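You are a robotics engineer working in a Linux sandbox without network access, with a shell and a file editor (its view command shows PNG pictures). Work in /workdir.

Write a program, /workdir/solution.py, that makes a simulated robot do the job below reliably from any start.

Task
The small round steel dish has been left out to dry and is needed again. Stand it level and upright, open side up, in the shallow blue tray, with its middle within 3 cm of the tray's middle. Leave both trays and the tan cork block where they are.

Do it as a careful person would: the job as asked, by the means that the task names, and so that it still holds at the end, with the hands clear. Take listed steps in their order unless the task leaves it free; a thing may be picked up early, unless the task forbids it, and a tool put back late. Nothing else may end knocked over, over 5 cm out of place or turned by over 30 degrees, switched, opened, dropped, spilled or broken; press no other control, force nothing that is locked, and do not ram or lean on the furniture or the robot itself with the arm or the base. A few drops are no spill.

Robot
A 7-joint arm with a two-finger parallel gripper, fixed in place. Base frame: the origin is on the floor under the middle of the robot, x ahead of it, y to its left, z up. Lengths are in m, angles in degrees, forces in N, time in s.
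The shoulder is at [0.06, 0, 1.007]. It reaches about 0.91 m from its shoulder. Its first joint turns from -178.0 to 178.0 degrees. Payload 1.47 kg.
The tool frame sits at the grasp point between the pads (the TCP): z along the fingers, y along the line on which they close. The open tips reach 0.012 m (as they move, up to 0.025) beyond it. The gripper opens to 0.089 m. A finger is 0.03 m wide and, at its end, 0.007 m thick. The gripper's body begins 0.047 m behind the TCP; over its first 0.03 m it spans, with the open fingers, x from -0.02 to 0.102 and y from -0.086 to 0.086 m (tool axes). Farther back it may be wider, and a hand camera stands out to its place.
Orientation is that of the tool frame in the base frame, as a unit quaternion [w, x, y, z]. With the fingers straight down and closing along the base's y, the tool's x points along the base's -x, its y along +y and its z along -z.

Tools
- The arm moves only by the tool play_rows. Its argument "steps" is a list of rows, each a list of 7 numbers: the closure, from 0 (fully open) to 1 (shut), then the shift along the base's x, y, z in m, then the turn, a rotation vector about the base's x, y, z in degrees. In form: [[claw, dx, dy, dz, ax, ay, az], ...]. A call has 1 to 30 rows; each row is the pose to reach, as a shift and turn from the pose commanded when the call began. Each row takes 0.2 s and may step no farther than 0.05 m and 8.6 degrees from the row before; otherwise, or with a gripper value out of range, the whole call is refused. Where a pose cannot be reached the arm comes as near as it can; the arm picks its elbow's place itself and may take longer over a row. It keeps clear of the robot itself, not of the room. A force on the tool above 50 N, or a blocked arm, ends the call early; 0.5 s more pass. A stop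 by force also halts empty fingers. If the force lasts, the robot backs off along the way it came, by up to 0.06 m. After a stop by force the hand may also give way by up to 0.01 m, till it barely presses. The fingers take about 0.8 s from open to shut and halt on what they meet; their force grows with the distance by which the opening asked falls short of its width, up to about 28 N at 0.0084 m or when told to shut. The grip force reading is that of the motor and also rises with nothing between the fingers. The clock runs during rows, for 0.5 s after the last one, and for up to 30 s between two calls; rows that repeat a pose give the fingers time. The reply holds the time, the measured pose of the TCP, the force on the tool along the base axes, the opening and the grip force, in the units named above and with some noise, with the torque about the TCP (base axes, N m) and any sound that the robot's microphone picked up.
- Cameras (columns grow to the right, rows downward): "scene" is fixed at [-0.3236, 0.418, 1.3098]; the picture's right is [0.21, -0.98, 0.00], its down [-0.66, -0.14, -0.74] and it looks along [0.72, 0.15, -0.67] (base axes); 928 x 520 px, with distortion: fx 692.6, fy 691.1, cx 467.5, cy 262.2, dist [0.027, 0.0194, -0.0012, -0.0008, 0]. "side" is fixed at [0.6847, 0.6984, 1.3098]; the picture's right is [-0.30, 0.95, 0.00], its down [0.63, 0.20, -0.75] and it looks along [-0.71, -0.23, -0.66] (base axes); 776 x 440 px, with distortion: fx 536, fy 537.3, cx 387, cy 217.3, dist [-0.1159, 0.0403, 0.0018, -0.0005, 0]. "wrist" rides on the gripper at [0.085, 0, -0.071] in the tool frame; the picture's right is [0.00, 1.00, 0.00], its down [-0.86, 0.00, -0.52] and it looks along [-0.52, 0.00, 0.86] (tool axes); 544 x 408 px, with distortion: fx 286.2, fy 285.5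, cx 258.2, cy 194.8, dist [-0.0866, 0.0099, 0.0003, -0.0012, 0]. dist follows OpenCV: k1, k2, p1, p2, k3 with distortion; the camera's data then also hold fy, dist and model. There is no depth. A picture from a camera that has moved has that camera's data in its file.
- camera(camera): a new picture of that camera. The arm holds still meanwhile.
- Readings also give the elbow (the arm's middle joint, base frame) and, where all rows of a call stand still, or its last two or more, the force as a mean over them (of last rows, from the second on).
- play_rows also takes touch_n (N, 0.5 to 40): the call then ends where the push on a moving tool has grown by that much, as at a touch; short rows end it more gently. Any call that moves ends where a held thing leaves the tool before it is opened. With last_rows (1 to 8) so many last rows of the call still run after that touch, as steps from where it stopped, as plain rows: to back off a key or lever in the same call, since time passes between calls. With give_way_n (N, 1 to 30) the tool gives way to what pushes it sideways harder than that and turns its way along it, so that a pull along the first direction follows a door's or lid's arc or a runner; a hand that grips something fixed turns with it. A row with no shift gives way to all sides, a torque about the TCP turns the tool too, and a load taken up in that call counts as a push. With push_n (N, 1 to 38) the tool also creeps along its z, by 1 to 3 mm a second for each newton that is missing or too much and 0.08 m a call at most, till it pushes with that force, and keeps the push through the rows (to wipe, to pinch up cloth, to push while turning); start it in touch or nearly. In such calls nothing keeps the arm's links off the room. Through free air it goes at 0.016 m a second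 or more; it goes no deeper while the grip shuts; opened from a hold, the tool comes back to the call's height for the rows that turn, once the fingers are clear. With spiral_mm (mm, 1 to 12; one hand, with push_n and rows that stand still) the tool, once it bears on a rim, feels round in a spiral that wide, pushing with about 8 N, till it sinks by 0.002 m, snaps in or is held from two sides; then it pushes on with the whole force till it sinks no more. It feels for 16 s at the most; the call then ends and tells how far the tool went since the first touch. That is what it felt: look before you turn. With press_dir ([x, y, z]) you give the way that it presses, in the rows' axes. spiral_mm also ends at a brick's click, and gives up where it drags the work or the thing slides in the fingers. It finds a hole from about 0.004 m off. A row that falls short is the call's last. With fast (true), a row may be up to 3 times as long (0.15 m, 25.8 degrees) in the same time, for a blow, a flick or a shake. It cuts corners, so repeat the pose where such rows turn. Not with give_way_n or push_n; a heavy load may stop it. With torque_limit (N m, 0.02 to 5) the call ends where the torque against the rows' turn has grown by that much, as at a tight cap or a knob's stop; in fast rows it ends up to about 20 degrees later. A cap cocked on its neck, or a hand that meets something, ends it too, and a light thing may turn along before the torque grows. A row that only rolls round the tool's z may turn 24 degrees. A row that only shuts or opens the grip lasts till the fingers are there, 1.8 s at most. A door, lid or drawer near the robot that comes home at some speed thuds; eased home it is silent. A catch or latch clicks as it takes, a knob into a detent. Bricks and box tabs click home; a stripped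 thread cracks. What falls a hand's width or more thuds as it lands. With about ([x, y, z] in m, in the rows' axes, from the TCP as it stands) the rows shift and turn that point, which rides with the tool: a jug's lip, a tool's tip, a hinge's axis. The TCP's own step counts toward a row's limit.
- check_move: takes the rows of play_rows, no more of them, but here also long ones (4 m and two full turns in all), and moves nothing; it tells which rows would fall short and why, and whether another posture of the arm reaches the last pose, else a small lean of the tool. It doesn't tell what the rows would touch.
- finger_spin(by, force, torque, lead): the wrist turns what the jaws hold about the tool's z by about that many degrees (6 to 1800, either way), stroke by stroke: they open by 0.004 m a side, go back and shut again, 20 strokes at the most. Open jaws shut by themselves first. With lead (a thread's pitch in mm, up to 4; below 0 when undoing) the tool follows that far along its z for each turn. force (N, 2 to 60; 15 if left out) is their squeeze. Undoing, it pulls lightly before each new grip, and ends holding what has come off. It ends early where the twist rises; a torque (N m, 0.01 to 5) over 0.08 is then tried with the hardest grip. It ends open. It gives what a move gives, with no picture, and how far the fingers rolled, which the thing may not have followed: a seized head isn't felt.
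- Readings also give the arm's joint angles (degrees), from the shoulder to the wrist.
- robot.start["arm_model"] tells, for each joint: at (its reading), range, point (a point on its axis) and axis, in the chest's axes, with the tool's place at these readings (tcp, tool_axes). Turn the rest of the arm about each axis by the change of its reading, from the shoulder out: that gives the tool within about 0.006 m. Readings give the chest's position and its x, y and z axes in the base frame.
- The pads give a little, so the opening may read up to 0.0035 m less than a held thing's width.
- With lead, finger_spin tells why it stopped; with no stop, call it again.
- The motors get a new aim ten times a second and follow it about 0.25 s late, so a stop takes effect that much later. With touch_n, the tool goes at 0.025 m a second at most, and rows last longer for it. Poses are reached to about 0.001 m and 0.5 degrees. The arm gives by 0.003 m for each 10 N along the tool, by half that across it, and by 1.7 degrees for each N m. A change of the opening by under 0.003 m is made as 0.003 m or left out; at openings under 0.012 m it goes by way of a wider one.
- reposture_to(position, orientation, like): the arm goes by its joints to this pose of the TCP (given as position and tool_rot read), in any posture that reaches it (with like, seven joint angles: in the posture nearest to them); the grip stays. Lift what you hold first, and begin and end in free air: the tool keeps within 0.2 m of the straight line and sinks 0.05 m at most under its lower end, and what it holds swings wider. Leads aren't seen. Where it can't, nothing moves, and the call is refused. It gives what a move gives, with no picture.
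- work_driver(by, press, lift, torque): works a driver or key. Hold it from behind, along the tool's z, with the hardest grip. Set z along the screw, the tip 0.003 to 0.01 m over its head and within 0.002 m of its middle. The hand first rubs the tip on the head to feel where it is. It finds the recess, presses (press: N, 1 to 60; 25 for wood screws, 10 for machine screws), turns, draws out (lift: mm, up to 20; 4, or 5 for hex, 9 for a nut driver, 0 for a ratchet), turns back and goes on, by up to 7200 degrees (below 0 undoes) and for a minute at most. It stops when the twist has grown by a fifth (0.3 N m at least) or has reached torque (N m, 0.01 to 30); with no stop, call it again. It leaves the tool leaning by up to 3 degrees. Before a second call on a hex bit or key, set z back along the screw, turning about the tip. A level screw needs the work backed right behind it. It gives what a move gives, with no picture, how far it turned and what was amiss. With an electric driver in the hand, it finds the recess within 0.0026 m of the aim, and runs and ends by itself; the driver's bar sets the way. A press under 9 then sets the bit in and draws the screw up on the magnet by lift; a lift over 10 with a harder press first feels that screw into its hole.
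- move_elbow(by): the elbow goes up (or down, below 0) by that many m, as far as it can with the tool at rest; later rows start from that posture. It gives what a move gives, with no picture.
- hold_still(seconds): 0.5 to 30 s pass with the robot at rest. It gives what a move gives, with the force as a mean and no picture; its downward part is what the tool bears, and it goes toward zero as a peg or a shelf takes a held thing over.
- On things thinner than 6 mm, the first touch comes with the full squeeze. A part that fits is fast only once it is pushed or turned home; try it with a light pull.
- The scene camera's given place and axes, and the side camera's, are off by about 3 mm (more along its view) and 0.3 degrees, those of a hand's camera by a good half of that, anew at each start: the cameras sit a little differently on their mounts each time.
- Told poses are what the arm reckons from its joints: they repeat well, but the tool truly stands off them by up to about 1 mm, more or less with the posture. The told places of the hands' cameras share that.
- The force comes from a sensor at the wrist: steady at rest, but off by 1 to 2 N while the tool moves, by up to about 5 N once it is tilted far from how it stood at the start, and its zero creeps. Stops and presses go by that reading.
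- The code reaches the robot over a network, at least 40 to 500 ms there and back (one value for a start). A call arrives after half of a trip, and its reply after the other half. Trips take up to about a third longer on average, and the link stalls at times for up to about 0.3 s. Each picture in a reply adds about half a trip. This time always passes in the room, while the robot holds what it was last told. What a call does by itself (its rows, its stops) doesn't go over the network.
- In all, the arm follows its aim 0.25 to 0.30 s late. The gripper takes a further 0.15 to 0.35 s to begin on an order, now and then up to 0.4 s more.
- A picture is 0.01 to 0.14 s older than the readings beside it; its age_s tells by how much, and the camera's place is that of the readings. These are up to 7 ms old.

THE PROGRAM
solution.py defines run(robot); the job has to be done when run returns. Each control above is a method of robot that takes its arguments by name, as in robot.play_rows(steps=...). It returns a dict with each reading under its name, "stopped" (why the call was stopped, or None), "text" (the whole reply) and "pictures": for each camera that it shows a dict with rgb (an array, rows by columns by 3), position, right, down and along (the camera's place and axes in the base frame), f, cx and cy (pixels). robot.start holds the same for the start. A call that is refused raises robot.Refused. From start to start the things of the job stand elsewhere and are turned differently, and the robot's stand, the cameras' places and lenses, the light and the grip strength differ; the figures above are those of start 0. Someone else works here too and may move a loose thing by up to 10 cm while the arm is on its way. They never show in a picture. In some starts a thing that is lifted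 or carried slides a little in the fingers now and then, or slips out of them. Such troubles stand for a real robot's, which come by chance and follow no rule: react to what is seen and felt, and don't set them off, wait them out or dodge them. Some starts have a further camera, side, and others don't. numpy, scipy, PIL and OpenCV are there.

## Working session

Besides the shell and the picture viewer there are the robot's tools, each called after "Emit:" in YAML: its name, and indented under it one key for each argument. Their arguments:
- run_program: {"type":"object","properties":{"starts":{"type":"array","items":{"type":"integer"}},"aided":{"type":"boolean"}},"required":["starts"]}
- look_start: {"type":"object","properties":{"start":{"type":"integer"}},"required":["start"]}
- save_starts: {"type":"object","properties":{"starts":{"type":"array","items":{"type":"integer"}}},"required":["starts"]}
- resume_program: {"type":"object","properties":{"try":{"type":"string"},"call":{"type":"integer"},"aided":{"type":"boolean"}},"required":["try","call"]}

Start 0 reads:
t: 0.0
position: [0.207, 0.3826, 0.9492]
tool_rot: [0.0, 0.0, 1.0, 0.0]
wrist_force: [0.0, 0.0, 0.0]
torque: [0.0, 0.0, 0.0]
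opening: 0.0889
gripper_force: 0.0
joint angles: [67.5, -10.1, 1.4, 130.9, 0.3, 59.2, -111.3]
elbow: [0.059, 0.001, 1.3049]
chest position: [-0.0001, -0.0002, 1.0069]
chest axes: [[1.0, 0.0, 0.0], [0.0, 1.0, 0.0], [0.0, 0.0, 1.0]]
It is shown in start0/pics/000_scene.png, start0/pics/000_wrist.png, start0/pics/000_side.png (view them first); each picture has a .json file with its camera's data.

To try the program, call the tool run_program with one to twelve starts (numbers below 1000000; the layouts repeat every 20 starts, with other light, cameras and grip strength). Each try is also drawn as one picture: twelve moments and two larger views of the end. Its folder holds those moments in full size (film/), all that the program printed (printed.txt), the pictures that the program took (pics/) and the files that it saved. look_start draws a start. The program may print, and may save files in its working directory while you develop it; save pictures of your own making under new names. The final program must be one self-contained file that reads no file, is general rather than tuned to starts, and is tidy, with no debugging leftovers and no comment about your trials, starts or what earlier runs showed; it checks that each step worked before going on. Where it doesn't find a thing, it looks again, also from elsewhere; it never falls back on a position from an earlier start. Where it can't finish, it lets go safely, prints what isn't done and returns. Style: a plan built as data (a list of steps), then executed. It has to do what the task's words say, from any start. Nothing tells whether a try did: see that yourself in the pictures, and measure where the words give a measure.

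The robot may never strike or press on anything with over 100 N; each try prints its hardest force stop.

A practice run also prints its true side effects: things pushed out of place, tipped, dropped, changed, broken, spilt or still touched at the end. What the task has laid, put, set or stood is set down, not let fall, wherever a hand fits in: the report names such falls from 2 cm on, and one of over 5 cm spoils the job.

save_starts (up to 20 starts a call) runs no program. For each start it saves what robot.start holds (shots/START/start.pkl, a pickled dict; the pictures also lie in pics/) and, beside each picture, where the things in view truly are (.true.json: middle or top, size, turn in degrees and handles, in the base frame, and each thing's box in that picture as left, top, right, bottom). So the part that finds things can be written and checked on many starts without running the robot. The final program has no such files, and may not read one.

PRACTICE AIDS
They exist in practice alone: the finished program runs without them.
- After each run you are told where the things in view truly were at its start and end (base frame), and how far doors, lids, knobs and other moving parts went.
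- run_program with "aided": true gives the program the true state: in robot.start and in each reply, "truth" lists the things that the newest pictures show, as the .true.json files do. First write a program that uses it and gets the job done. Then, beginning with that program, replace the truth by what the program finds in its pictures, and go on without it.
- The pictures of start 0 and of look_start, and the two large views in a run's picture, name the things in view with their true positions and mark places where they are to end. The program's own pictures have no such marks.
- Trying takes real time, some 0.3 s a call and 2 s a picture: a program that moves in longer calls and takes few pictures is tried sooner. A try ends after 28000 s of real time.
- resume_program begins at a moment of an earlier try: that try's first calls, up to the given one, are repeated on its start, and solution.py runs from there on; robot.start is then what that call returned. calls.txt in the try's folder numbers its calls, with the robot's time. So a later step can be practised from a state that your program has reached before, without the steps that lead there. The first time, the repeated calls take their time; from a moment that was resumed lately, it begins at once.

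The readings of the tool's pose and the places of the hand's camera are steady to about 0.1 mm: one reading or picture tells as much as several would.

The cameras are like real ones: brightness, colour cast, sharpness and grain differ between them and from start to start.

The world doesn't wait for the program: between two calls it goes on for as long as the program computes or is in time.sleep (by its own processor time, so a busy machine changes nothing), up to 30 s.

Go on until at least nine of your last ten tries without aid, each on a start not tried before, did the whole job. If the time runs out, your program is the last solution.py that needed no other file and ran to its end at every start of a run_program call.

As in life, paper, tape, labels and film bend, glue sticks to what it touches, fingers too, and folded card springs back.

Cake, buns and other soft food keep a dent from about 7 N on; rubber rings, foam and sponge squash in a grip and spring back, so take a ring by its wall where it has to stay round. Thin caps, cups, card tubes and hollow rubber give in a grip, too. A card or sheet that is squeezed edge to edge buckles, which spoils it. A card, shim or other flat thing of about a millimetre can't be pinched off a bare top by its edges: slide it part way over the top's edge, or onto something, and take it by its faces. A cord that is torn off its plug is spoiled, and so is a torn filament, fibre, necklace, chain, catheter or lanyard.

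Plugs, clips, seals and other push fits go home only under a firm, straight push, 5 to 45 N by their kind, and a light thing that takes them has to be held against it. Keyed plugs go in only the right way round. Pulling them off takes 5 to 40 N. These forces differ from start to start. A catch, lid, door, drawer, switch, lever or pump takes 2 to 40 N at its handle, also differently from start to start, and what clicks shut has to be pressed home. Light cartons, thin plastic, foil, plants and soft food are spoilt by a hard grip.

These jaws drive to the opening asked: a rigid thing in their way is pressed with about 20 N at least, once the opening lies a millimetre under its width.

```bash
cd /workdir; ls -laR . | head -50; cat start0/pics/*.json
```

```text
.:
total 16
drwxr-xr-x  4 agent agent 4096 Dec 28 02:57 .
drwxr-xr-x 22 root  root  4096 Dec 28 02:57 ..
drwxr-xr-x  2 agent agent 4096 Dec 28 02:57 pics
drwxr-xr-x  3 agent agent 4096 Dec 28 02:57 start0

./pics:
total 8
drwxr-xr-x 2 agent agent 4096 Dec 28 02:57 .
drwxr-xr-x 4 agent agent 4096 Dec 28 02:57 ..

./start0:
total 12
drwxr-xr-x 3 agent agent 4096 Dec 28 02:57 .
drwxr-xr-x 4 agent agent 4096 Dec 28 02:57 ..
drwxr-xr-x 2 agent agent 4096 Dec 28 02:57 pics

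./start0/pics:
total 1448
drwxr-xr-x 2 agent agent   4096 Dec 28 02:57 .
drwxr-xr-x 3 agent agent   4096 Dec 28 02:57 ..
-rw-r--r-- 1 agent agent    276 Jan  1  1970 000_scene.json
-rw-r--r-- 1 agent agent 696717 Jan  1  1970 000_scene.png
-rw-r--r-- 1 agent agent    276 Jan  1  1970 000_side.json
-rw-r--r-- 1 agent agent 516746 Jan  1  1970 000_side.png
-rw-r--r-- 1 agent agent    275 Jan  1  1970 000_wrist.json
-rw-r--r-- 1 agent agent 240851 Jan  1  1970 000_wrist.png
{"position": [-0.3236, 0.418, 1.3098], "right": [0.2076, -0.9782, 0.0], "down": [-0.6569, -0.1394, -0.7409], "along": [0.7248, 0.1538, -0.6716], "f": 692.6, "cx": 467.5, "cy": 262.2, "fy": 691.1, "dist": [0.027, 0.0194, -0.0012, -0.0008, 0], "model": "radial", "age_s": 0.039}{"position": [0.6847, 0.6984, 1.3098], "right": [-0.3022, 0.9533, 0.0], "down": [0.6338, 0.2009, -0.747], "along": [-0.7121, -0.2257, -0.6648], "f": 536.0, "cx": 387.0, "cy": 217.3, "fy": 537.3, "dist": [-0.1159, 0.0403, 0.0018, -0.0005, 0], "model": "radial", "age_s": 0.043}{"position": [0.1228, 0.3831, 1.0201], "right": [-0.0015, 1.0, -0.0003], "down": [0.8561, 0.0015, 0.5168], "along": [0.5168, 0.0005, -0.8561], "f": 286.2, "cx": 258.2, "cy": 194.8, "fy": 285.5, "dist": [-0.0866, 0.0099, 0.0003, -0.0012, 0], "model": "radial", "age_s": 0.032}
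```

View /workdir/start0/pics/000_scene.png

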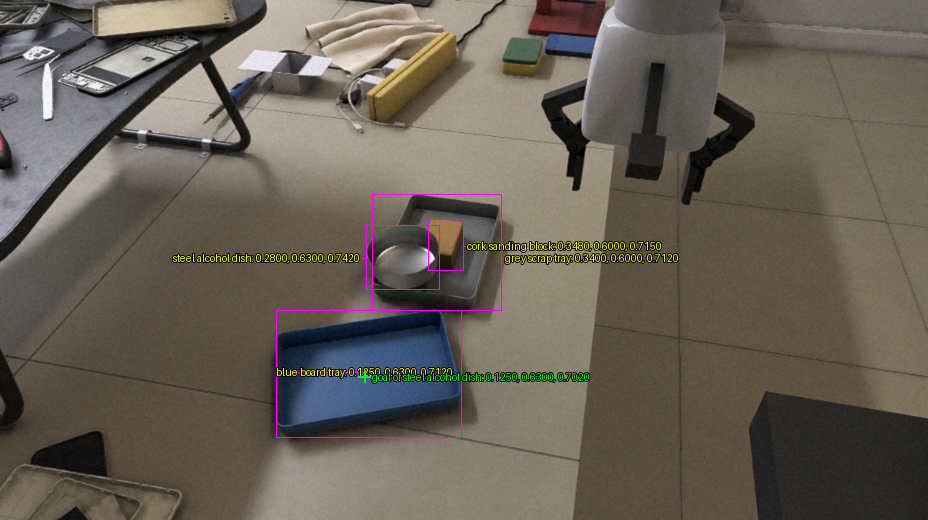

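View /workdir/start0/pics/000_wrist.png

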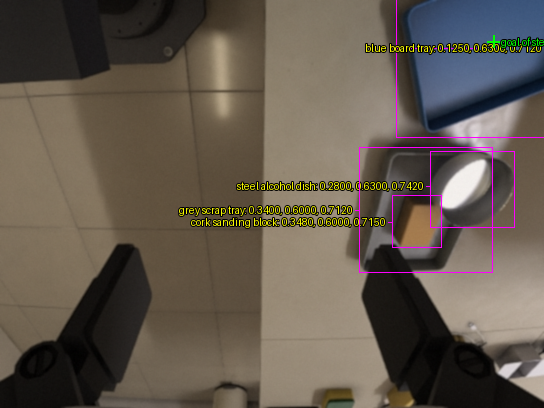

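View /workdir/start0/pics/000_side.png

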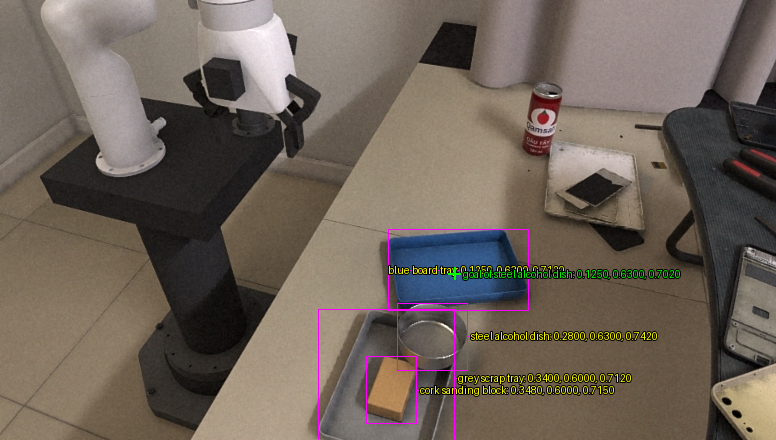

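Emit:
save_starts:
  starts: [0,1,2,3,4,5,6,7,8,9,10,11,12,13,14,15,16,17,18,19]

```text
shots/0: start.pkl, pics/000_scene.true.json, pics/000_wrist.true.json, pics/000_side.true.json
shots/1: start.pkl, pics/000_scene.true.json, pics/000_wrist.true.json, pics/000_side.true.json
shots/2: start.pkl, pics/000_scene.true.json, pics/000_wrist.true.json, pics/000_side.true.json
shots/3: start.pkl, pics/000_scene.true.json, pics/000_wrist.true.json, pics/000_side.true.json
shots/4: start.pkl, pics/000_scene.true.json, pics/000_wrist.true.json, pics/000_side.true.json
shots/5: start.pkl, pics/000_scene.true.json, pics/000_wrist.true.json, pics/000_side.true.json
shots/6: start.pkl, pics/000_scene.true.json, pics/000_wrist.true.json, pics/000_side.true.json
shots/7: start.pkl, pics/000_scene.true.json, pics/000_wrist.true.json, pics/000_side.true.json
shots/8: start.pkl, pics/000_scene.true.json, pics/000_wrist.true.json, pics/000_side.true.json
shots/9: start.pkl, pics/000_scene.true.json, pics/000_wrist.true.json, pics/000_side.true.json
shots/10: start.pkl, pics/000_scene.true.json, pics/000_wrist.true.json, pics/000_side.true.json
shots/11: start.pkl, pics/000_scene.true.json, pics/000_wrist.true.json, pics/000_side.true.json
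shots/12: start.pkl, pics/000_scene.true.json, pics/000_wrist.true.json, pics/000_side.true.json
shots/13: start.pkl, pics/000_scene.true.json, pics/000_wrist.true.json, pics/000_side.true.json
shots/14: start.pkl, pics/000_scene.true.json, pics/000_wrist.true.json, pics/000_side.true.json
shots/15: start.pkl, pics/000_scene.true.json, pics/000_wrist.true.json, pics/000_side.true.json
shots/16: start.pkl, pics/000_scene.true.json, pics/000_wrist.true.json, pics/000_side.true.json
shots/17: start.pkl, pics/000_scene.true.json, pics/000_wrist.true.json, pics/000_side.true.json
shots/18: start.pkl, pics/000_scene.true.json, pics/000_wrist.true.json, pics/000_side.true.json
shots/19: start.pkl, pics/000_scene.true.json, pics/000_wrist.true.json, pics/000_side.true.json
```

```bash
cd /workdir; ls -R shots | head -40; cat shots/0/pics/*scene.true.json; nproc; free -g; python3 -c "import cv2,scipy,numpy,sys;print(cv2.__version__,scipy.__version__,numpy.__version__,sys.version)"; pip list 2>/dev/null
```

```text
shots:
0
1
10
11
12
13
14
15
16
17
18
19
2
3
4
5
6
7
8
9

shots/0:
pics
start.pkl

shots/0/pics:
000_scene.json
000_scene.png
000_scene.true.json
000_side.json
000_side.png
000_side.true.json
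000_wrist.json
000_wrist.png
000_wrist.true.json

shots/1:
pics
start.pkl
{"time_s": 0.0, "things": [{"name": "steel alcohol dish", "centre": [0.28, 0.63, 0.742], "size": [0.088, 0.086, 0.032], "yaw": 0.0, "tilt": 3, "foot_top_z": [0.723, 0.761], "box": [366, 225, 439, 289]}, {"name": "board tray", "top": [0.125, 0.63, 0.702], "size": [0.176, 0.116], "yaw": 114.0}, {"name": "cork sanding block", "centre": [0.348, 0.6, 0.715], "size": [0.07, 0.044, 0.026], "yaw": 0.0, "tilt": 0, "foot_top_z": [0.702, 0.728], "box": [428, 219, 463, 270]}, {"name": "grey scrap tray", "centre": [0.34, 0.6, 0.712], "size": [0.19, 0.13, 0.024], "yaw": 0.0, "tilt": 0, "foot_top_z": [0.7, 0.724], "box": [372, 194, 501, 310]}, {"name": "blue board tray", "centre": [0.125, 0.63, 0.712], "size": [0.19, 0.13, 0.024], "yaw": 114.0, "tilt": 0, "foot_top_z": [0.7, 0.724], "box": [276, 310, 461, 437]}]}2
               total        used        free      shared  buff/cache   available
Mem:               3           0           3           0           0           3
Swap:              0           0           0
4.12.0 1.16.1 2.3.5 3.13.15 (main, Aug  5 2026, 12:25:43) [GCC 15.3.0]
```

```bash
cd /workdir; cat > dump.py <<'E'
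import pickle,json,glob,numpy as np,sys
for s in map(int,sys.argv[1:]):
    st=pickle.load(open(f'shots/{s}/start.pkl','rb'))
    print('==',s,st['position'],st['tool_rot'],list(st['pictures']), st.get('chest position'), st.get('joint angles'))
    T={}
    for f in glob.glob(f'shots/{s}/pics/*.true.json'):
        for t in json.load(open(f))['things']: T[t['name']]=t
    for n,t in sorted(T.items()):
        print('   ',n,{k:v for k,v in t.items() if k not in('name','box')})
E
python3 dump.py $(seq 0 19); python3 -c "
import pickle
st=pickle.load(open('shots/0/start.pkl','rb'))
for k,v in st.items():
    if k!='pictures': print(k,':',v)
for k,v in st['pictures'].items(): print(k,{a:(b if a!='rgb' else b.shape) for a,b in v.items()})
"
```

```text
== 0 [0.207, 0.3826, 0.9492] [0.0, 0.0, 1.0, 0.0] ['scene', 'wrist', 'side'] [-0.0001, -0.0002, 1.0069] [67.5, -10.1, 1.4, 130.9, 0.3, 59.2, -111.3]
    blue board tray {'centre': [0.125, 0.63, 0.712], 'size': [0.19, 0.13, 0.024], 'yaw': 114.0, 'tilt': 0, 'foot_top_z': [0.7, 0.724]}
    board tray {'top': [0.125, 0.63, 0.702], 'size': [0.176, 0.116], 'yaw': 114.0}
    cork sanding block {'centre': [0.348, 0.6, 0.715], 'size': [0.07, 0.044, 0.026], 'yaw': 0.0, 'tilt': 0, 'foot_top_z': [0.702, 0.728]}
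    grey scrap tray {'centre': [0.34, 0.6, 0.712], 'size': [0.19, 0.13, 0.024], 'yaw': 0.0, 'tilt': 0, 'foot_top_z': [0.7, 0.724]}
    steel alcohol dish {'centre': [0.28, 0.63, 0.742], 'size': [0.088, 0.086, 0.032], 'yaw': 0.0, 'tilt': 3, 'foot_top_z': [0.723, 0.761]}
== 1 [0.1621, 0.4071, 0.9682] [0.0, 0.0, 1.0, 0.0] ['scene', 'wrist', 'side'] [-0.0, -0.0, 1.007] [75.8, -9.3, 0.1, 126.9, 0.0, 62.5, -104.1]
    blue board tray {'centre': [0.229, 0.484, 0.712], 'size': [0.19, 0.13, 0.024], 'yaw': 133.0, 'tilt': 0, 'foot_top_z': [0.7, 0.724]}
    board tray {'top': [0.229, 0.484, 0.702], 'size': [0.176, 0.116], 'yaw': 133.0}
    empty red can {'centre': [0.327, 0.757, 0.768], 'size': [0.054, 0.054, 0.136], 'yaw': -87.0, 'tilt': 0, 'foot_top_z': [0.7, 0.836]}
    steel alcohol dish {'centre': [0.644, 0.319, 0.742], 'size': [0.088, 0.086, 0.032], 'yaw': -45.0, 'tilt': 3, 'foot_top_z': [0.723, 0.761]}
== 2 [0.2787, 0.3827, 0.9169] [0.0, 0.0, 1.0, 0.0] ['scene', 'wrist', 'side'] [-0.0001, 0.0001, 1.007] [59.9, -2.1, 0.4, 128.0, 0.0, 54.0, -119.8]
    blue board tray {'centre': [0.091, 0.579, 0.712], 'size': [0.19, 0.13, 0.024], 'yaw': -127.0, 'tilt': 0, 'foot_top_z': [0.7, 0.724]}
    board tray {'top': [0.091, 0.579, 0.702], 'size': [0.176, 0.116], 'yaw': -127.0}
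    cork sanding block {'centre': [0.348, 0.65, 0.715], 'size': [0.07, 0.044, 0.026], 'yaw': 0.0, 'tilt': 0, 'foot_top_z': [0.702, 0.728]}
    grey scrap tray {'centre': [0.34, 0.65, 0.712], 'size': [0.19, 0.13, 0.024], 'yaw': 0.0, 'tilt': 0, 'foot_top_z': [0.7, 0.724]}
    steel alcohol dish {'centre': [0.28, 0.68, 0.742], 'size': [0.088, 0.086, 0.032], 'yaw': 0.0, 'tilt': 3, 'foot_top_z': [0.723, 0.761]}
== 3 [0.4116, 0.1511, 0.9647] [-0.001, 0.004, 1.0, 0.0] ['scene', 'wrist', 'side'] [0.0001, 0.0, 1.007] [74.7, -24.3, -46.3, 133.5, -19.0, 65.2, -140.3]
    board tray {'top': [0.292, 0.525, 0.702], 'size': [0.176, 0.116], 'yaw': -172.0}
    cork sanding block {'centre': [0.6, 0.249, 0.715], 'size': [0.07, 0.044, 0.026], 'yaw': -45.0, 'tilt': 0, 'foot_top_z': [0.702, 0.728]}
    grey scrap tray {'centre': [0.594, 0.255, 0.712], 'size': [0.19, 0.13, 0.024], 'yaw': -45.0, 'tilt': 0, 'foot_top_z': [0.7, 0.724]}
    steel alcohol dish {'centre': [0.573, 0.318, 0.742], 'size': [0.088, 0.086, 0.032], 'yaw': -45.0, 'tilt': 3, 'foot_top_z': [0.723, 0.761]}
== 4 [0.0855, 0.421, 0.9403] [0.0, 0.0, 1.0, 0.0] ['scene', 'wrist', 'side'] [-0.0, -0.0, 1.007] [85.7, -7.4, 0.7, 129.6, 0.1, 57.7, -93.6]
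    blue board tray {'centre': [0.425, 0.572, 0.712], 'size': [0.19, 0.13, 0.024], 'yaw': 144.0, 'tilt': 0, 'foot_top_z': [0.7, 0.724]}
    board tray {'top': [0.425, 0.572, 0.702], 'size': [0.176, 0.116], 'yaw': 144.0}
    steel alcohol dish {'centre': [0.644, 0.389, 0.742], 'size': [0.088, 0.086, 0.032], 'yaw': -45.0, 'tilt': 3, 'foot_top_z': [0.723, 0.761]}
== 5 [0.5306, -0.0608, 0.9167] [0.0, 0.0, 1.0, -0.001] ['scene', 'wrist', 'side'] [0.0, 0.0001, 1.0069] [-84.6, 44.5, 92.3, 117.4, -47.4, 72.4, -153.2]
    board tray {'top': [0.305, 0.513, 0.702], 'size': [0.176, 0.116], 'yaw': 169.0}
    cork sanding block {'centre': [0.706, 0.213, 0.715], 'size': [0.07, 0.044, 0.026], 'yaw': -45.0, 'tilt': 0, 'foot_top_z': [0.702, 0.728]}
    grey scrap tray {'centre': [0.7, 0.219, 0.712], 'size': [0.19, 0.13, 0.024], 'yaw': -45.0, 'tilt': 0, 'foot_top_z': [0.7, 0.724]}
    steel alcohol dish {'centre': [0.679, 0.283, 0.742], 'size': [0.088, 0.086, 0.032], 'yaw': -45.0, 'tilt': 3, 'foot_top_z': [0.723, 0.761]}
== 6 [0.2702, 0.3784, 0.9385] [0.0, 0.0, 1.0, 0.0] ['scene', 'wrist', 'side'] [0.0001, -0.0, 1.007] [60.5, -5.1, 0.5, 127.5, 0.1, 57.6, -119.1]
    blue board tray {'centre': [0.307, 0.45, 0.712], 'size': [0.19, 0.13, 0.024], 'yaw': 131.0, 'tilt': 0, 'foot_top_z': [0.7, 0.724]}
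    board tray {'top': [0.307, 0.45, 0.702], 'size': [0.176, 0.116], 'yaw': 131.0}
    empty red can {'centre': [0.327, 0.757, 0.768], 'size': [0.054, 0.054, 0.136], 'yaw': -87.0, 'tilt': 0, 'foot_top_z': [0.7, 0.836]}
    steel alcohol dish {'centre': [0.644, 0.318, 0.742], 'size': [0.088, 0.086, 0.032], 'yaw': -45.0, 'tilt': 3, 'foot_top_z': [0.723, 0.761]}
== 7 [0.46, -0.0277, 1.0049] [0.0, 0.0, 1.0, -0.001] ['scene', 'wrist', 'side'] [0.0, 0.0, 1.0071] [78.1, -44.2, -62.8, 123.0, -38.8, 82.9, -150.7]
    board tray {'top': [0.322, 0.441, 0.702], 'size': [0.176, 0.116], 'yaw': -147.0}
    steel alcohol dish {'centre': [0.644, 0.319, 0.742], 'size': [0.088, 0.086, 0.032], 'yaw': -45.0, 'tilt': 3, 'foot_top_z': [0.723, 0.761]}
== 8 [0.0886, 0.4584, 0.9434] [0.0, -0.001, 1.0, 0.0] ['scene', 'wrist', 'side'] [0.0, -0.0001, 1.007] [85.7, -0.5, 0.7, 121.5, 0.0, 59.0, -93.6]
    blue board tray {'centre': [-0.011, 0.592, 0.712], 'size': [0.19, 0.13, 0.024], 'yaw': -131.0, 'tilt': 0, 'foot_top_z': [0.7, 0.724]}
    board tray {'top': [-0.011, 0.592, 0.702], 'size': [0.176, 0.116], 'yaw': -131.0}
    cork sanding block {'centre': [0.248, 0.65, 0.715], 'size': [0.07, 0.044, 0.026], 'yaw': 0.0, 'tilt': 0, 'foot_top_z': [0.702, 0.728]}
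    grey scrap tray {'centre': [0.24, 0.65, 0.712], 'size': [0.19, 0.13, 0.024], 'yaw': 0.0, 'tilt': 0, 'foot_top_z': [0.7, 0.724]}
    steel alcohol dish {'centre': [0.18, 0.68, 0.742], 'size': [0.088, 0.086, 0.032], 'yaw': 0.0, 'tilt': 3, 'foot_top_z': [0.723, 0.761]}
== 9 [-0.2791, 0.4555, 0.9042] [0.0, 0.0, 1.0, 0.0] ['scene', 'wrist', 'side'] [-0.0, 0.0, 1.0068] [100.1, 24.9, 31.3, 98.6, -14.5, 60.6, -43.7]
    blue board tray {'centre': [0.028, 0.547, 0.712], 'size': [0.19, 0.13, 0.024], 'yaw': -18.0, 'tilt': 0, 'foot_top_z': [0.7, 0.724]}
    board tray {'top': [0.028, 0.547, 0.702], 'size': [0.176, 0.116], 'yaw': -18.0}
    empty red can {'centre': [-0.254, 0.766, 0.768], 'size': [0.054, 0.054, 0.136], 'yaw': -42.0, 'tilt': 0, 'foot_top_z': [0.7, 0.836]}
    steel alcohol dish {'centre': [0.28, 0.68, 0.742], 'size': [0.088, 0.086, 0.032], 'yaw': 0.0, 'tilt': 3, 'foot_top_z': [0.723, 0.761]}
== 10 [0.3635, 0.1035, 0.9542] [0.0, -0.001, 1.0, 0.0] ['scene', 'wrist', 'side'] [-0.0003, 0.0, 1.007] [70.1, -41.2, -43.8, 144.5, -29.0, 70.3, -135.2]
    board tray {'top': [0.34, 0.565, 0.702], 'size': [0.176, 0.116], 'yaw': 69.0}
    cork sanding block {'centre': [0.635, 0.284, 0.715], 'size': [0.07, 0.044, 0.026], 'yaw': -45.0, 'tilt': 0, 'foot_top_z': [0.702, 0.728]}
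    grey scrap tray {'centre': [0.629, 0.29, 0.712], 'size': [0.19, 0.13, 0.024], 'yaw': -45.0, 'tilt': 0, 'foot_top_z': [0.7, 0.724]}
    steel alcohol dish {'centre': [0.608, 0.354, 0.742], 'size': [0.088, 0.086, 0.032], 'yaw': -45.0, 'tilt': 3, 'foot_top_z': [0.723, 0.761]}
== 11 [0.2537, 0.3336, 0.972] [0.0, 0.001, 1.0, 0.0] ['scene', 'wrist', 'side'] [0.0, 0.0, 1.0069] [60.0, -16.1, -0.2, 132.8, 0.0, 63.4, -120.0]
    blue board tray {'centre': [0.043, 0.59, 0.712], 'size': [0.19, 0.13, 0.024], 'yaw': 172.0, 'tilt': 0, 'foot_top_z': [0.7, 0.724]}
    board tray {'top': [0.043, 0.59, 0.702], 'size': [0.176, 0.116], 'yaw': 172.0}
    cork sanding block {'centre': [0.298, 0.6, 0.715], 'size': [0.07, 0.044, 0.026], 'yaw': 0.0, 'tilt': 0, 'foot_top_z': [0.702, 0.728]}
    grey scrap tray {'centre': [0.29, 0.6, 0.712], 'size': [0.19, 0.13, 0.024], 'yaw': 0.0, 'tilt': 0, 'foot_top_z': [0.7, 0.724]}
    steel alcohol dish {'centre': [0.23, 0.63, 0.742], 'size': [0.088, 0.086, 0.032], 'yaw': 0.0, 'tilt': 3, 'foot_top_z': [0.723, 0.761]}
== 12 [0.3065, 0.3625, 0.9199] [0.0, 0.0, 1.0, 0.0] ['scene', 'wrist', 'side'] [0.0, -0.0001, 1.007] [55.0, -2.7, 0.8, 128.1, 0.1, 54.6, -124.3]
    blue board tray {'centre': [0.035, 0.615, 0.712], 'size': [0.19, 0.13, 0.024], 'yaw': -56.0, 'tilt': 0, 'foot_top_z': [0.7, 0.724]}
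    board tray {'top': [0.035, 0.615, 0.702], 'size': [0.176, 0.116], 'yaw': -56.0}
    cork sanding block {'centre': [0.348, 0.6, 0.715], 'size': [0.07, 0.044, 0.026], 'yaw': 0.0, 'tilt': 0, 'foot_top_z': [0.702, 0.728]}
    grey scrap tray {'centre': [0.34, 0.6, 0.712], 'size': [0.19, 0.13, 0.024], 'yaw': 0.0, 'tilt': 0, 'foot_top_z': [0.7, 0.724]}
    steel alcohol dish {'centre': [0.28, 0.63, 0.742], 'size': [0.088, 0.086, 0.032], 'yaw': 0.0, 'tilt': 3, 'foot_top_z': [0.723, 0.761]}
== 13 [0.27, 0.3599, 0.9646] [0.0, -0.001, 1.0, -0.001] ['scene', 'wrist', 'side'] [-0.0, -0.0001, 1.0071] [59.4, -9.7, 0.3, 127.8, 0.0, 61.9, -120.4]
    blue board tray {'centre': [0.034, 0.543, 0.712], 'size': [0.19, 0.13, 0.024], 'yaw': -149.0, 'tilt': 0, 'foot_top_z': [0.7, 0.724]}
    board tray {'top': [0.034, 0.543, 0.702], 'size': [0.176, 0.116], 'yaw': -149.0}
    cork sanding block {'centre': [0.298, 0.65, 0.715], 'size': [0.07, 0.044, 0.026], 'yaw': 0.0, 'tilt': 0, 'foot_top_z': [0.702, 0.728]}
    grey scrap tray {'centre': [0.29, 0.65, 0.712], 'size': [0.19, 0.13, 0.024], 'yaw': 0.0, 'tilt': 0, 'foot_top_z': [0.7, 0.724]}
    steel alcohol dish {'centre': [0.23, 0.68, 0.742], 'size': [0.088, 0.086, 0.032], 'yaw': 0.0, 'tilt': 3, 'foot_top_z': [0.723, 0.761]}
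== 14 [0.3173, 0.3446, 0.9615] [0.0, -0.001, 1.0, 0.0] ['scene', 'wrist', 'side'] [0.0001, -0.0002, 1.0071] [52.8, -7.0, 0.4, 125.6, 0.1, 61.4, -126.8]
    blue board tray {'centre': [0.287, 0.42, 0.712], 'size': [0.19, 0.13, 0.024], 'yaw': 29.0, 'tilt': 0, 'foot_top_z': [0.7, 0.724]}
    board tray {'top': [0.287, 0.42, 0.702], 'size': [0.176, 0.116], 'yaw': 29.0}
    cork sanding block {'centre': [0.635, 0.214, 0.715], 'size': [0.07, 0.044, 0.026], 'yaw': -45.0, 'tilt': 0, 'foot_top_z': [0.702, 0.728]}
    empty red can {'centre': [0.291, 0.722, 0.768], 'size': [0.054, 0.054, 0.136], 'yaw': -87.0, 'tilt': 0, 'foot_top_z': [0.7, 0.836]}
    grey scrap tray {'centre': [0.629, 0.219, 0.712], 'size': [0.19, 0.13, 0.024], 'yaw': -45.0, 'tilt': 0, 'foot_top_z': [0.7, 0.724]}
    steel alcohol dish {'centre': [0.608, 0.283, 0.742], 'size': [0.088, 0.086, 0.032], 'yaw': -45.0, 'tilt': 3, 'foot_top_z': [0.723, 0.761]}
== 15 [0.3508, 0.3902, 0.9398] [0.0, 0.0, 1.0, 0.0] ['scene', 'wrist', 'side'] [-0.0001, 0.0001, 1.007] [51.3, 4.7, 2.1, 115.9, -0.2, 59.4, -126.5]
    blue board tray {'centre': [0.071, 0.525, 0.712], 'size': [0.19, 0.13, 0.024], 'yaw': 122.0, 'tilt': 0, 'foot_top_z': [0.7, 0.724]}
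    board tray {'top': [0.071, 0.525, 0.702], 'size': [0.176, 0.116], 'yaw': 122.0}
    cork sanding block {'centre': [0.348, 0.65, 0.715], 'size': [0.07, 0.044, 0.026], 'yaw': 0.0, 'tilt': 0, 'foot_top_z': [0.702, 0.728]}
    grey scrap tray {'centre': [0.34, 0.65, 0.712], 'size': [0.19, 0.13, 0.024], 'yaw': 0.0, 'tilt': 0, 'foot_top_z': [0.7, 0.724]}
    steel alcohol dish {'centre': [0.28, 0.68, 0.742], 'size': [0.088, 0.086, 0.032], 'yaw': 0.0, 'tilt': 3, 'foot_top_z': [0.723, 0.761]}
== 16 [0.3452, 0.2774, 0.9841] [0.0, 0.0, 1.0, 0.0] ['scene', 'wrist', 'side'] [-0.0, -0.0001, 1.0068] [43.4, -14.3, 0.7, 129.1, 0.2, 65.3, -136.0]
    board tray {'top': [0.007, 0.72, 0.702], 'size': [0.176, 0.116], 'yaw': 28.0}
    steel alcohol dish {'centre': [0.18, 0.73, 0.742], 'size': [0.088, 0.086, 0.032], 'yaw': 0.0, 'tilt': 3, 'foot_top_z': [0.723, 0.761]}
== 17 [-0.1624, 0.3221, 0.9965] [0.0, 0.0, 1.0, 0.0] ['scene', 'wrist', 'side'] [-0.0001, -0.0, 1.0071] [123.7, -16.1, 0.8, 128.7, 0.2, 67.4, -55.6]
    board tray {'top': [0.11, 0.615, 0.702], 'size': [0.176, 0.116], 'yaw': -115.0}
    steel alcohol dish {'centre': [0.28, 0.68, 0.742], 'size': [0.088, 0.086, 0.032], 'yaw': 0.0, 'tilt': 3, 'foot_top_z': [0.723, 0.761]}
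== 18 [0.2126, 0.4566, 0.9882] [0.0, 0.0, 1.0, 0.0] ['scene', 'wrist', 'side'] [-0.0002, 0.0002, 1.0068] [71.1, 1.5, 0.5, 111.7, 0.0, 66.8, -108.5]
    blue board tray {'centre': [0.081, 0.492, 0.712], 'size': [0.19, 0.13, 0.024], 'yaw': -179.0, 'tilt': 0, 'foot_top_z': [0.7, 0.724]}
    board tray {'top': [0.081, 0.492, 0.702], 'size': [0.176, 0.116], 'yaw': -179.0}
    cork sanding block {'centre': [0.348, 0.65, 0.715], 'size': [0.07, 0.044, 0.026], 'yaw': 0.0, 'tilt': 0, 'foot_top_z': [0.702, 0.728]}
    grey scrap tray {'centre': [0.34, 0.65, 0.712], 'size': [0.19, 0.13, 0.024], 'yaw': 0.0, 'tilt': 0, 'foot_top_z': [0.7, 0.724]}
    steel alcohol dish {'centre': [0.28, 0.68, 0.742], 'size': [0.088, 0.086, 0.032], 'yaw': 0.0, 'tilt': 3, 'foot_top_z': [0.723, 0.761]}
== 19 [0.4615, -0.0356, 1.0026] [-0.001, -0.001, 1.0, 0.0] ['scene', 'wrist', 'side'] [-0.0001, 0.0, 1.0069] [80.4, 62.2, -117.2, 120.8, 52.2, 96.3, 130.6]
    board tray {'top': [0.23, 0.453, 0.702], 'size': [0.176, 0.116], 'yaw': -75.0}
    cork sanding block {'centre': [0.67, 0.178, 0.715], 'size': [0.07, 0.044, 0.026], 'yaw': -45.0, 'tilt': 0, 'foot_top_z': [0.702, 0.728]}
    grey scrap tray {'centre': [0.665, 0.184, 0.712], 'size': [0.19, 0.13, 0.024], 'yaw': -45.0, 'tilt': 0, 'foot_top_z': [0.7, 0.724]}
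    steel alcohol dish {'centre': [0.644, 0.248, 0.742], 'size': [0.088, 0.086, 0.032], 'yaw': -45.0, 'tilt': 3, 'foot_top_z': [0.723, 0.761]}
stopped : None
text : t: 0.0
position: [0.207, 0.3826, 0.9492]
tool_rot: [0.0, 0.0, 1.0, 0.0]
wrist_force: [0.0, 0.0, 0.0]
torque: [0.0, 0.0, 0.0]
opening: 0.0889
gripper_force: 0.0
joint angles: [67.5, -10.1, 1.4, 130.9, 0.3, 59.2, -111.3]
elbow: [0.059, 0.001, 1.3049]
chest position: [-0.0001, -0.0002, 1.0069]
chest axes: [[1.0, 0.0, 0.0], [0.0, 1.0, 0.0], [0.0, 0.0, 1.0]]
t : 0.0
position : [0.207, 0.3826, 0.9492]
tool_rot : [0.0, 0.0, 1.0, 0.0]
wrist_force : [0.0, 0.0, 0.0]
torque : [0.0, 0.0, 0.0]
opening : 0.0889
gripper_force : 0.0
joint angles : [67.5, -10.1, 1.4, 130.9, 0.3, 59.2, -111.3]
elbow : [0.059, 0.001, 1.3049]
chest position : [-0.0001, -0.0002, 1.0069]
chest axes : [[1.0, 0.0, 0.0], [0.0, 1.0, 0.0], [0.0, 0.0, 1.0]]
arm_model : {'at': [67.5, -10.15, 1.4, 130.92, 0.31, 59.25, -111.26], 'range': [[-175.0, 175.0], [-116.0, 118.0], [-175.0, 175.0], [-3.0, 181.0], [-175.0, 175.0], [-95.0, 178.0], [-175.0, 175.0]], 'point': [[0.06, 0.0, 0.0], [0.06, 0.0, 0.0], [0.0402, -0.0477, 0.2884], [0.0588, 0.0005, 0.2977], [0.1796, 0.3118, 0.189], [0.1796, 0.3118, 0.189], [0.2071, 0.3827, 0.092]], 'axis': [[0.0, 0.0, 1.0], [-0.9239, 0.3827, 0.0], [-0.0674, -0.1628, 0.9844], [-0.9328, 0.3603, -0.0043], [0.3117, 0.8007, -0.5116], [-0.9318, 0.3629, 0.0003], [-0.0004, -0.0002, -1.0]], 'slides': [False, False, False, False, False, False, False], 'tcp': [0.2071, 0.3826, -0.0578], 'tool_axes': [[-1.0, 0.0003, 0.0004], [0.0003, 1.0, -0.0002], [-0.0004, -0.0002, -1.0]]}
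scene {'position': array([-0.3236,  0.418 ,  1.3098]), 'right': array([ 0.2076, -0.9782,  0.    ]), 'down': array([-0.6569, -0.1394, -0.7409]), 'along': array([ 0.7248,  0.1538, -0.6716]), 'f': 692.6, 'cx': 467.5, 'cy': 262.2, 'fy': 691.1, 'dist': array([ 0.027 ,  0.0194, -0.0012, -0.0008,  0.    ]), 'model': 'radial', 'age_s': 0.039, 'rgb': (520, 928, 3)}
wrist {'position': array([0.1228, 0.3831, 1.0201]), 'right': array([-1.5e-03,  1.0e+00, -3.0e-04]), 'down': array([0.8561, 0.0015, 0.5168]), 'along': array([ 5.168e-01,  5.000e-04, -8.561e-01]), 'f': 286.2, 'cx': 258.2, 'cy': 194.8, 'fy': 285.5, 'dist': array([-0.0866,  0.0099,  0.0003, -0.0012,  0.    ]), 'model': 'radial', 'age_s': 0.032, 'rgb': (408, 544, 3)}
side {'position': array([0.6847, 0.6984, 1.3098]), 'right': array([-0.3022,  0.9533,  0.    ]), 'down': array([ 0.6338,  0.2009, -0.747 ]), 'along': array([-0.7121, -0.2257, -0.6648]), 'f': 536.0, 'cx': 387.0, 'cy': 217.3, 'fy': 537.3, 'dist': array([-0.1159,  0.0403,  0.0018, -0.0005,  0.    ]), 'model': 'radial', 'age_s': 0.043, 'rgb': (440, 776, 3)}
```

```bash
cd /workdir; cat > mont.py <<'E'
import cv2,numpy as np,sys
def mont(ims,cols,w,h):
    rows=(len(ims)+cols-1)//cols
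    out=np.zeros((rows*h,cols*w,3),np.uint8)
    for i,im in enumerate(ims):
        s=min(w/im.shape[1],h/im.shape[0])
        r=cv2.resize(im,(int(im.shape[1]*s),int(im.shape[0]*s)),interpolation=cv2.INTER_AREA if s<1 else cv2.INTER_CUBIC)
        out[i//cols*h:i//cols*h+r.shape[0],i%cols*w:i%cols*w+r.shape[1]]=r
    return out
E
mkdir -p v; python3 -c "
from mont import *
for cam in ['scene','wrist','side']:
    ims=[]
    for s in range(20):
        im=cv2.imread(f'shots/{s}/pics/000_{cam}.png')
        if im is None: continue
        cv2.putText(im,str(s),(10,40),0,1.3,(0,255,255),2); ims.append(im)
    cv2.imwrite(f'v/m_{cam}.png',mont(ims,4,490,290 if cam!='wrist' else 360))
"
```

```text
(no output)
```

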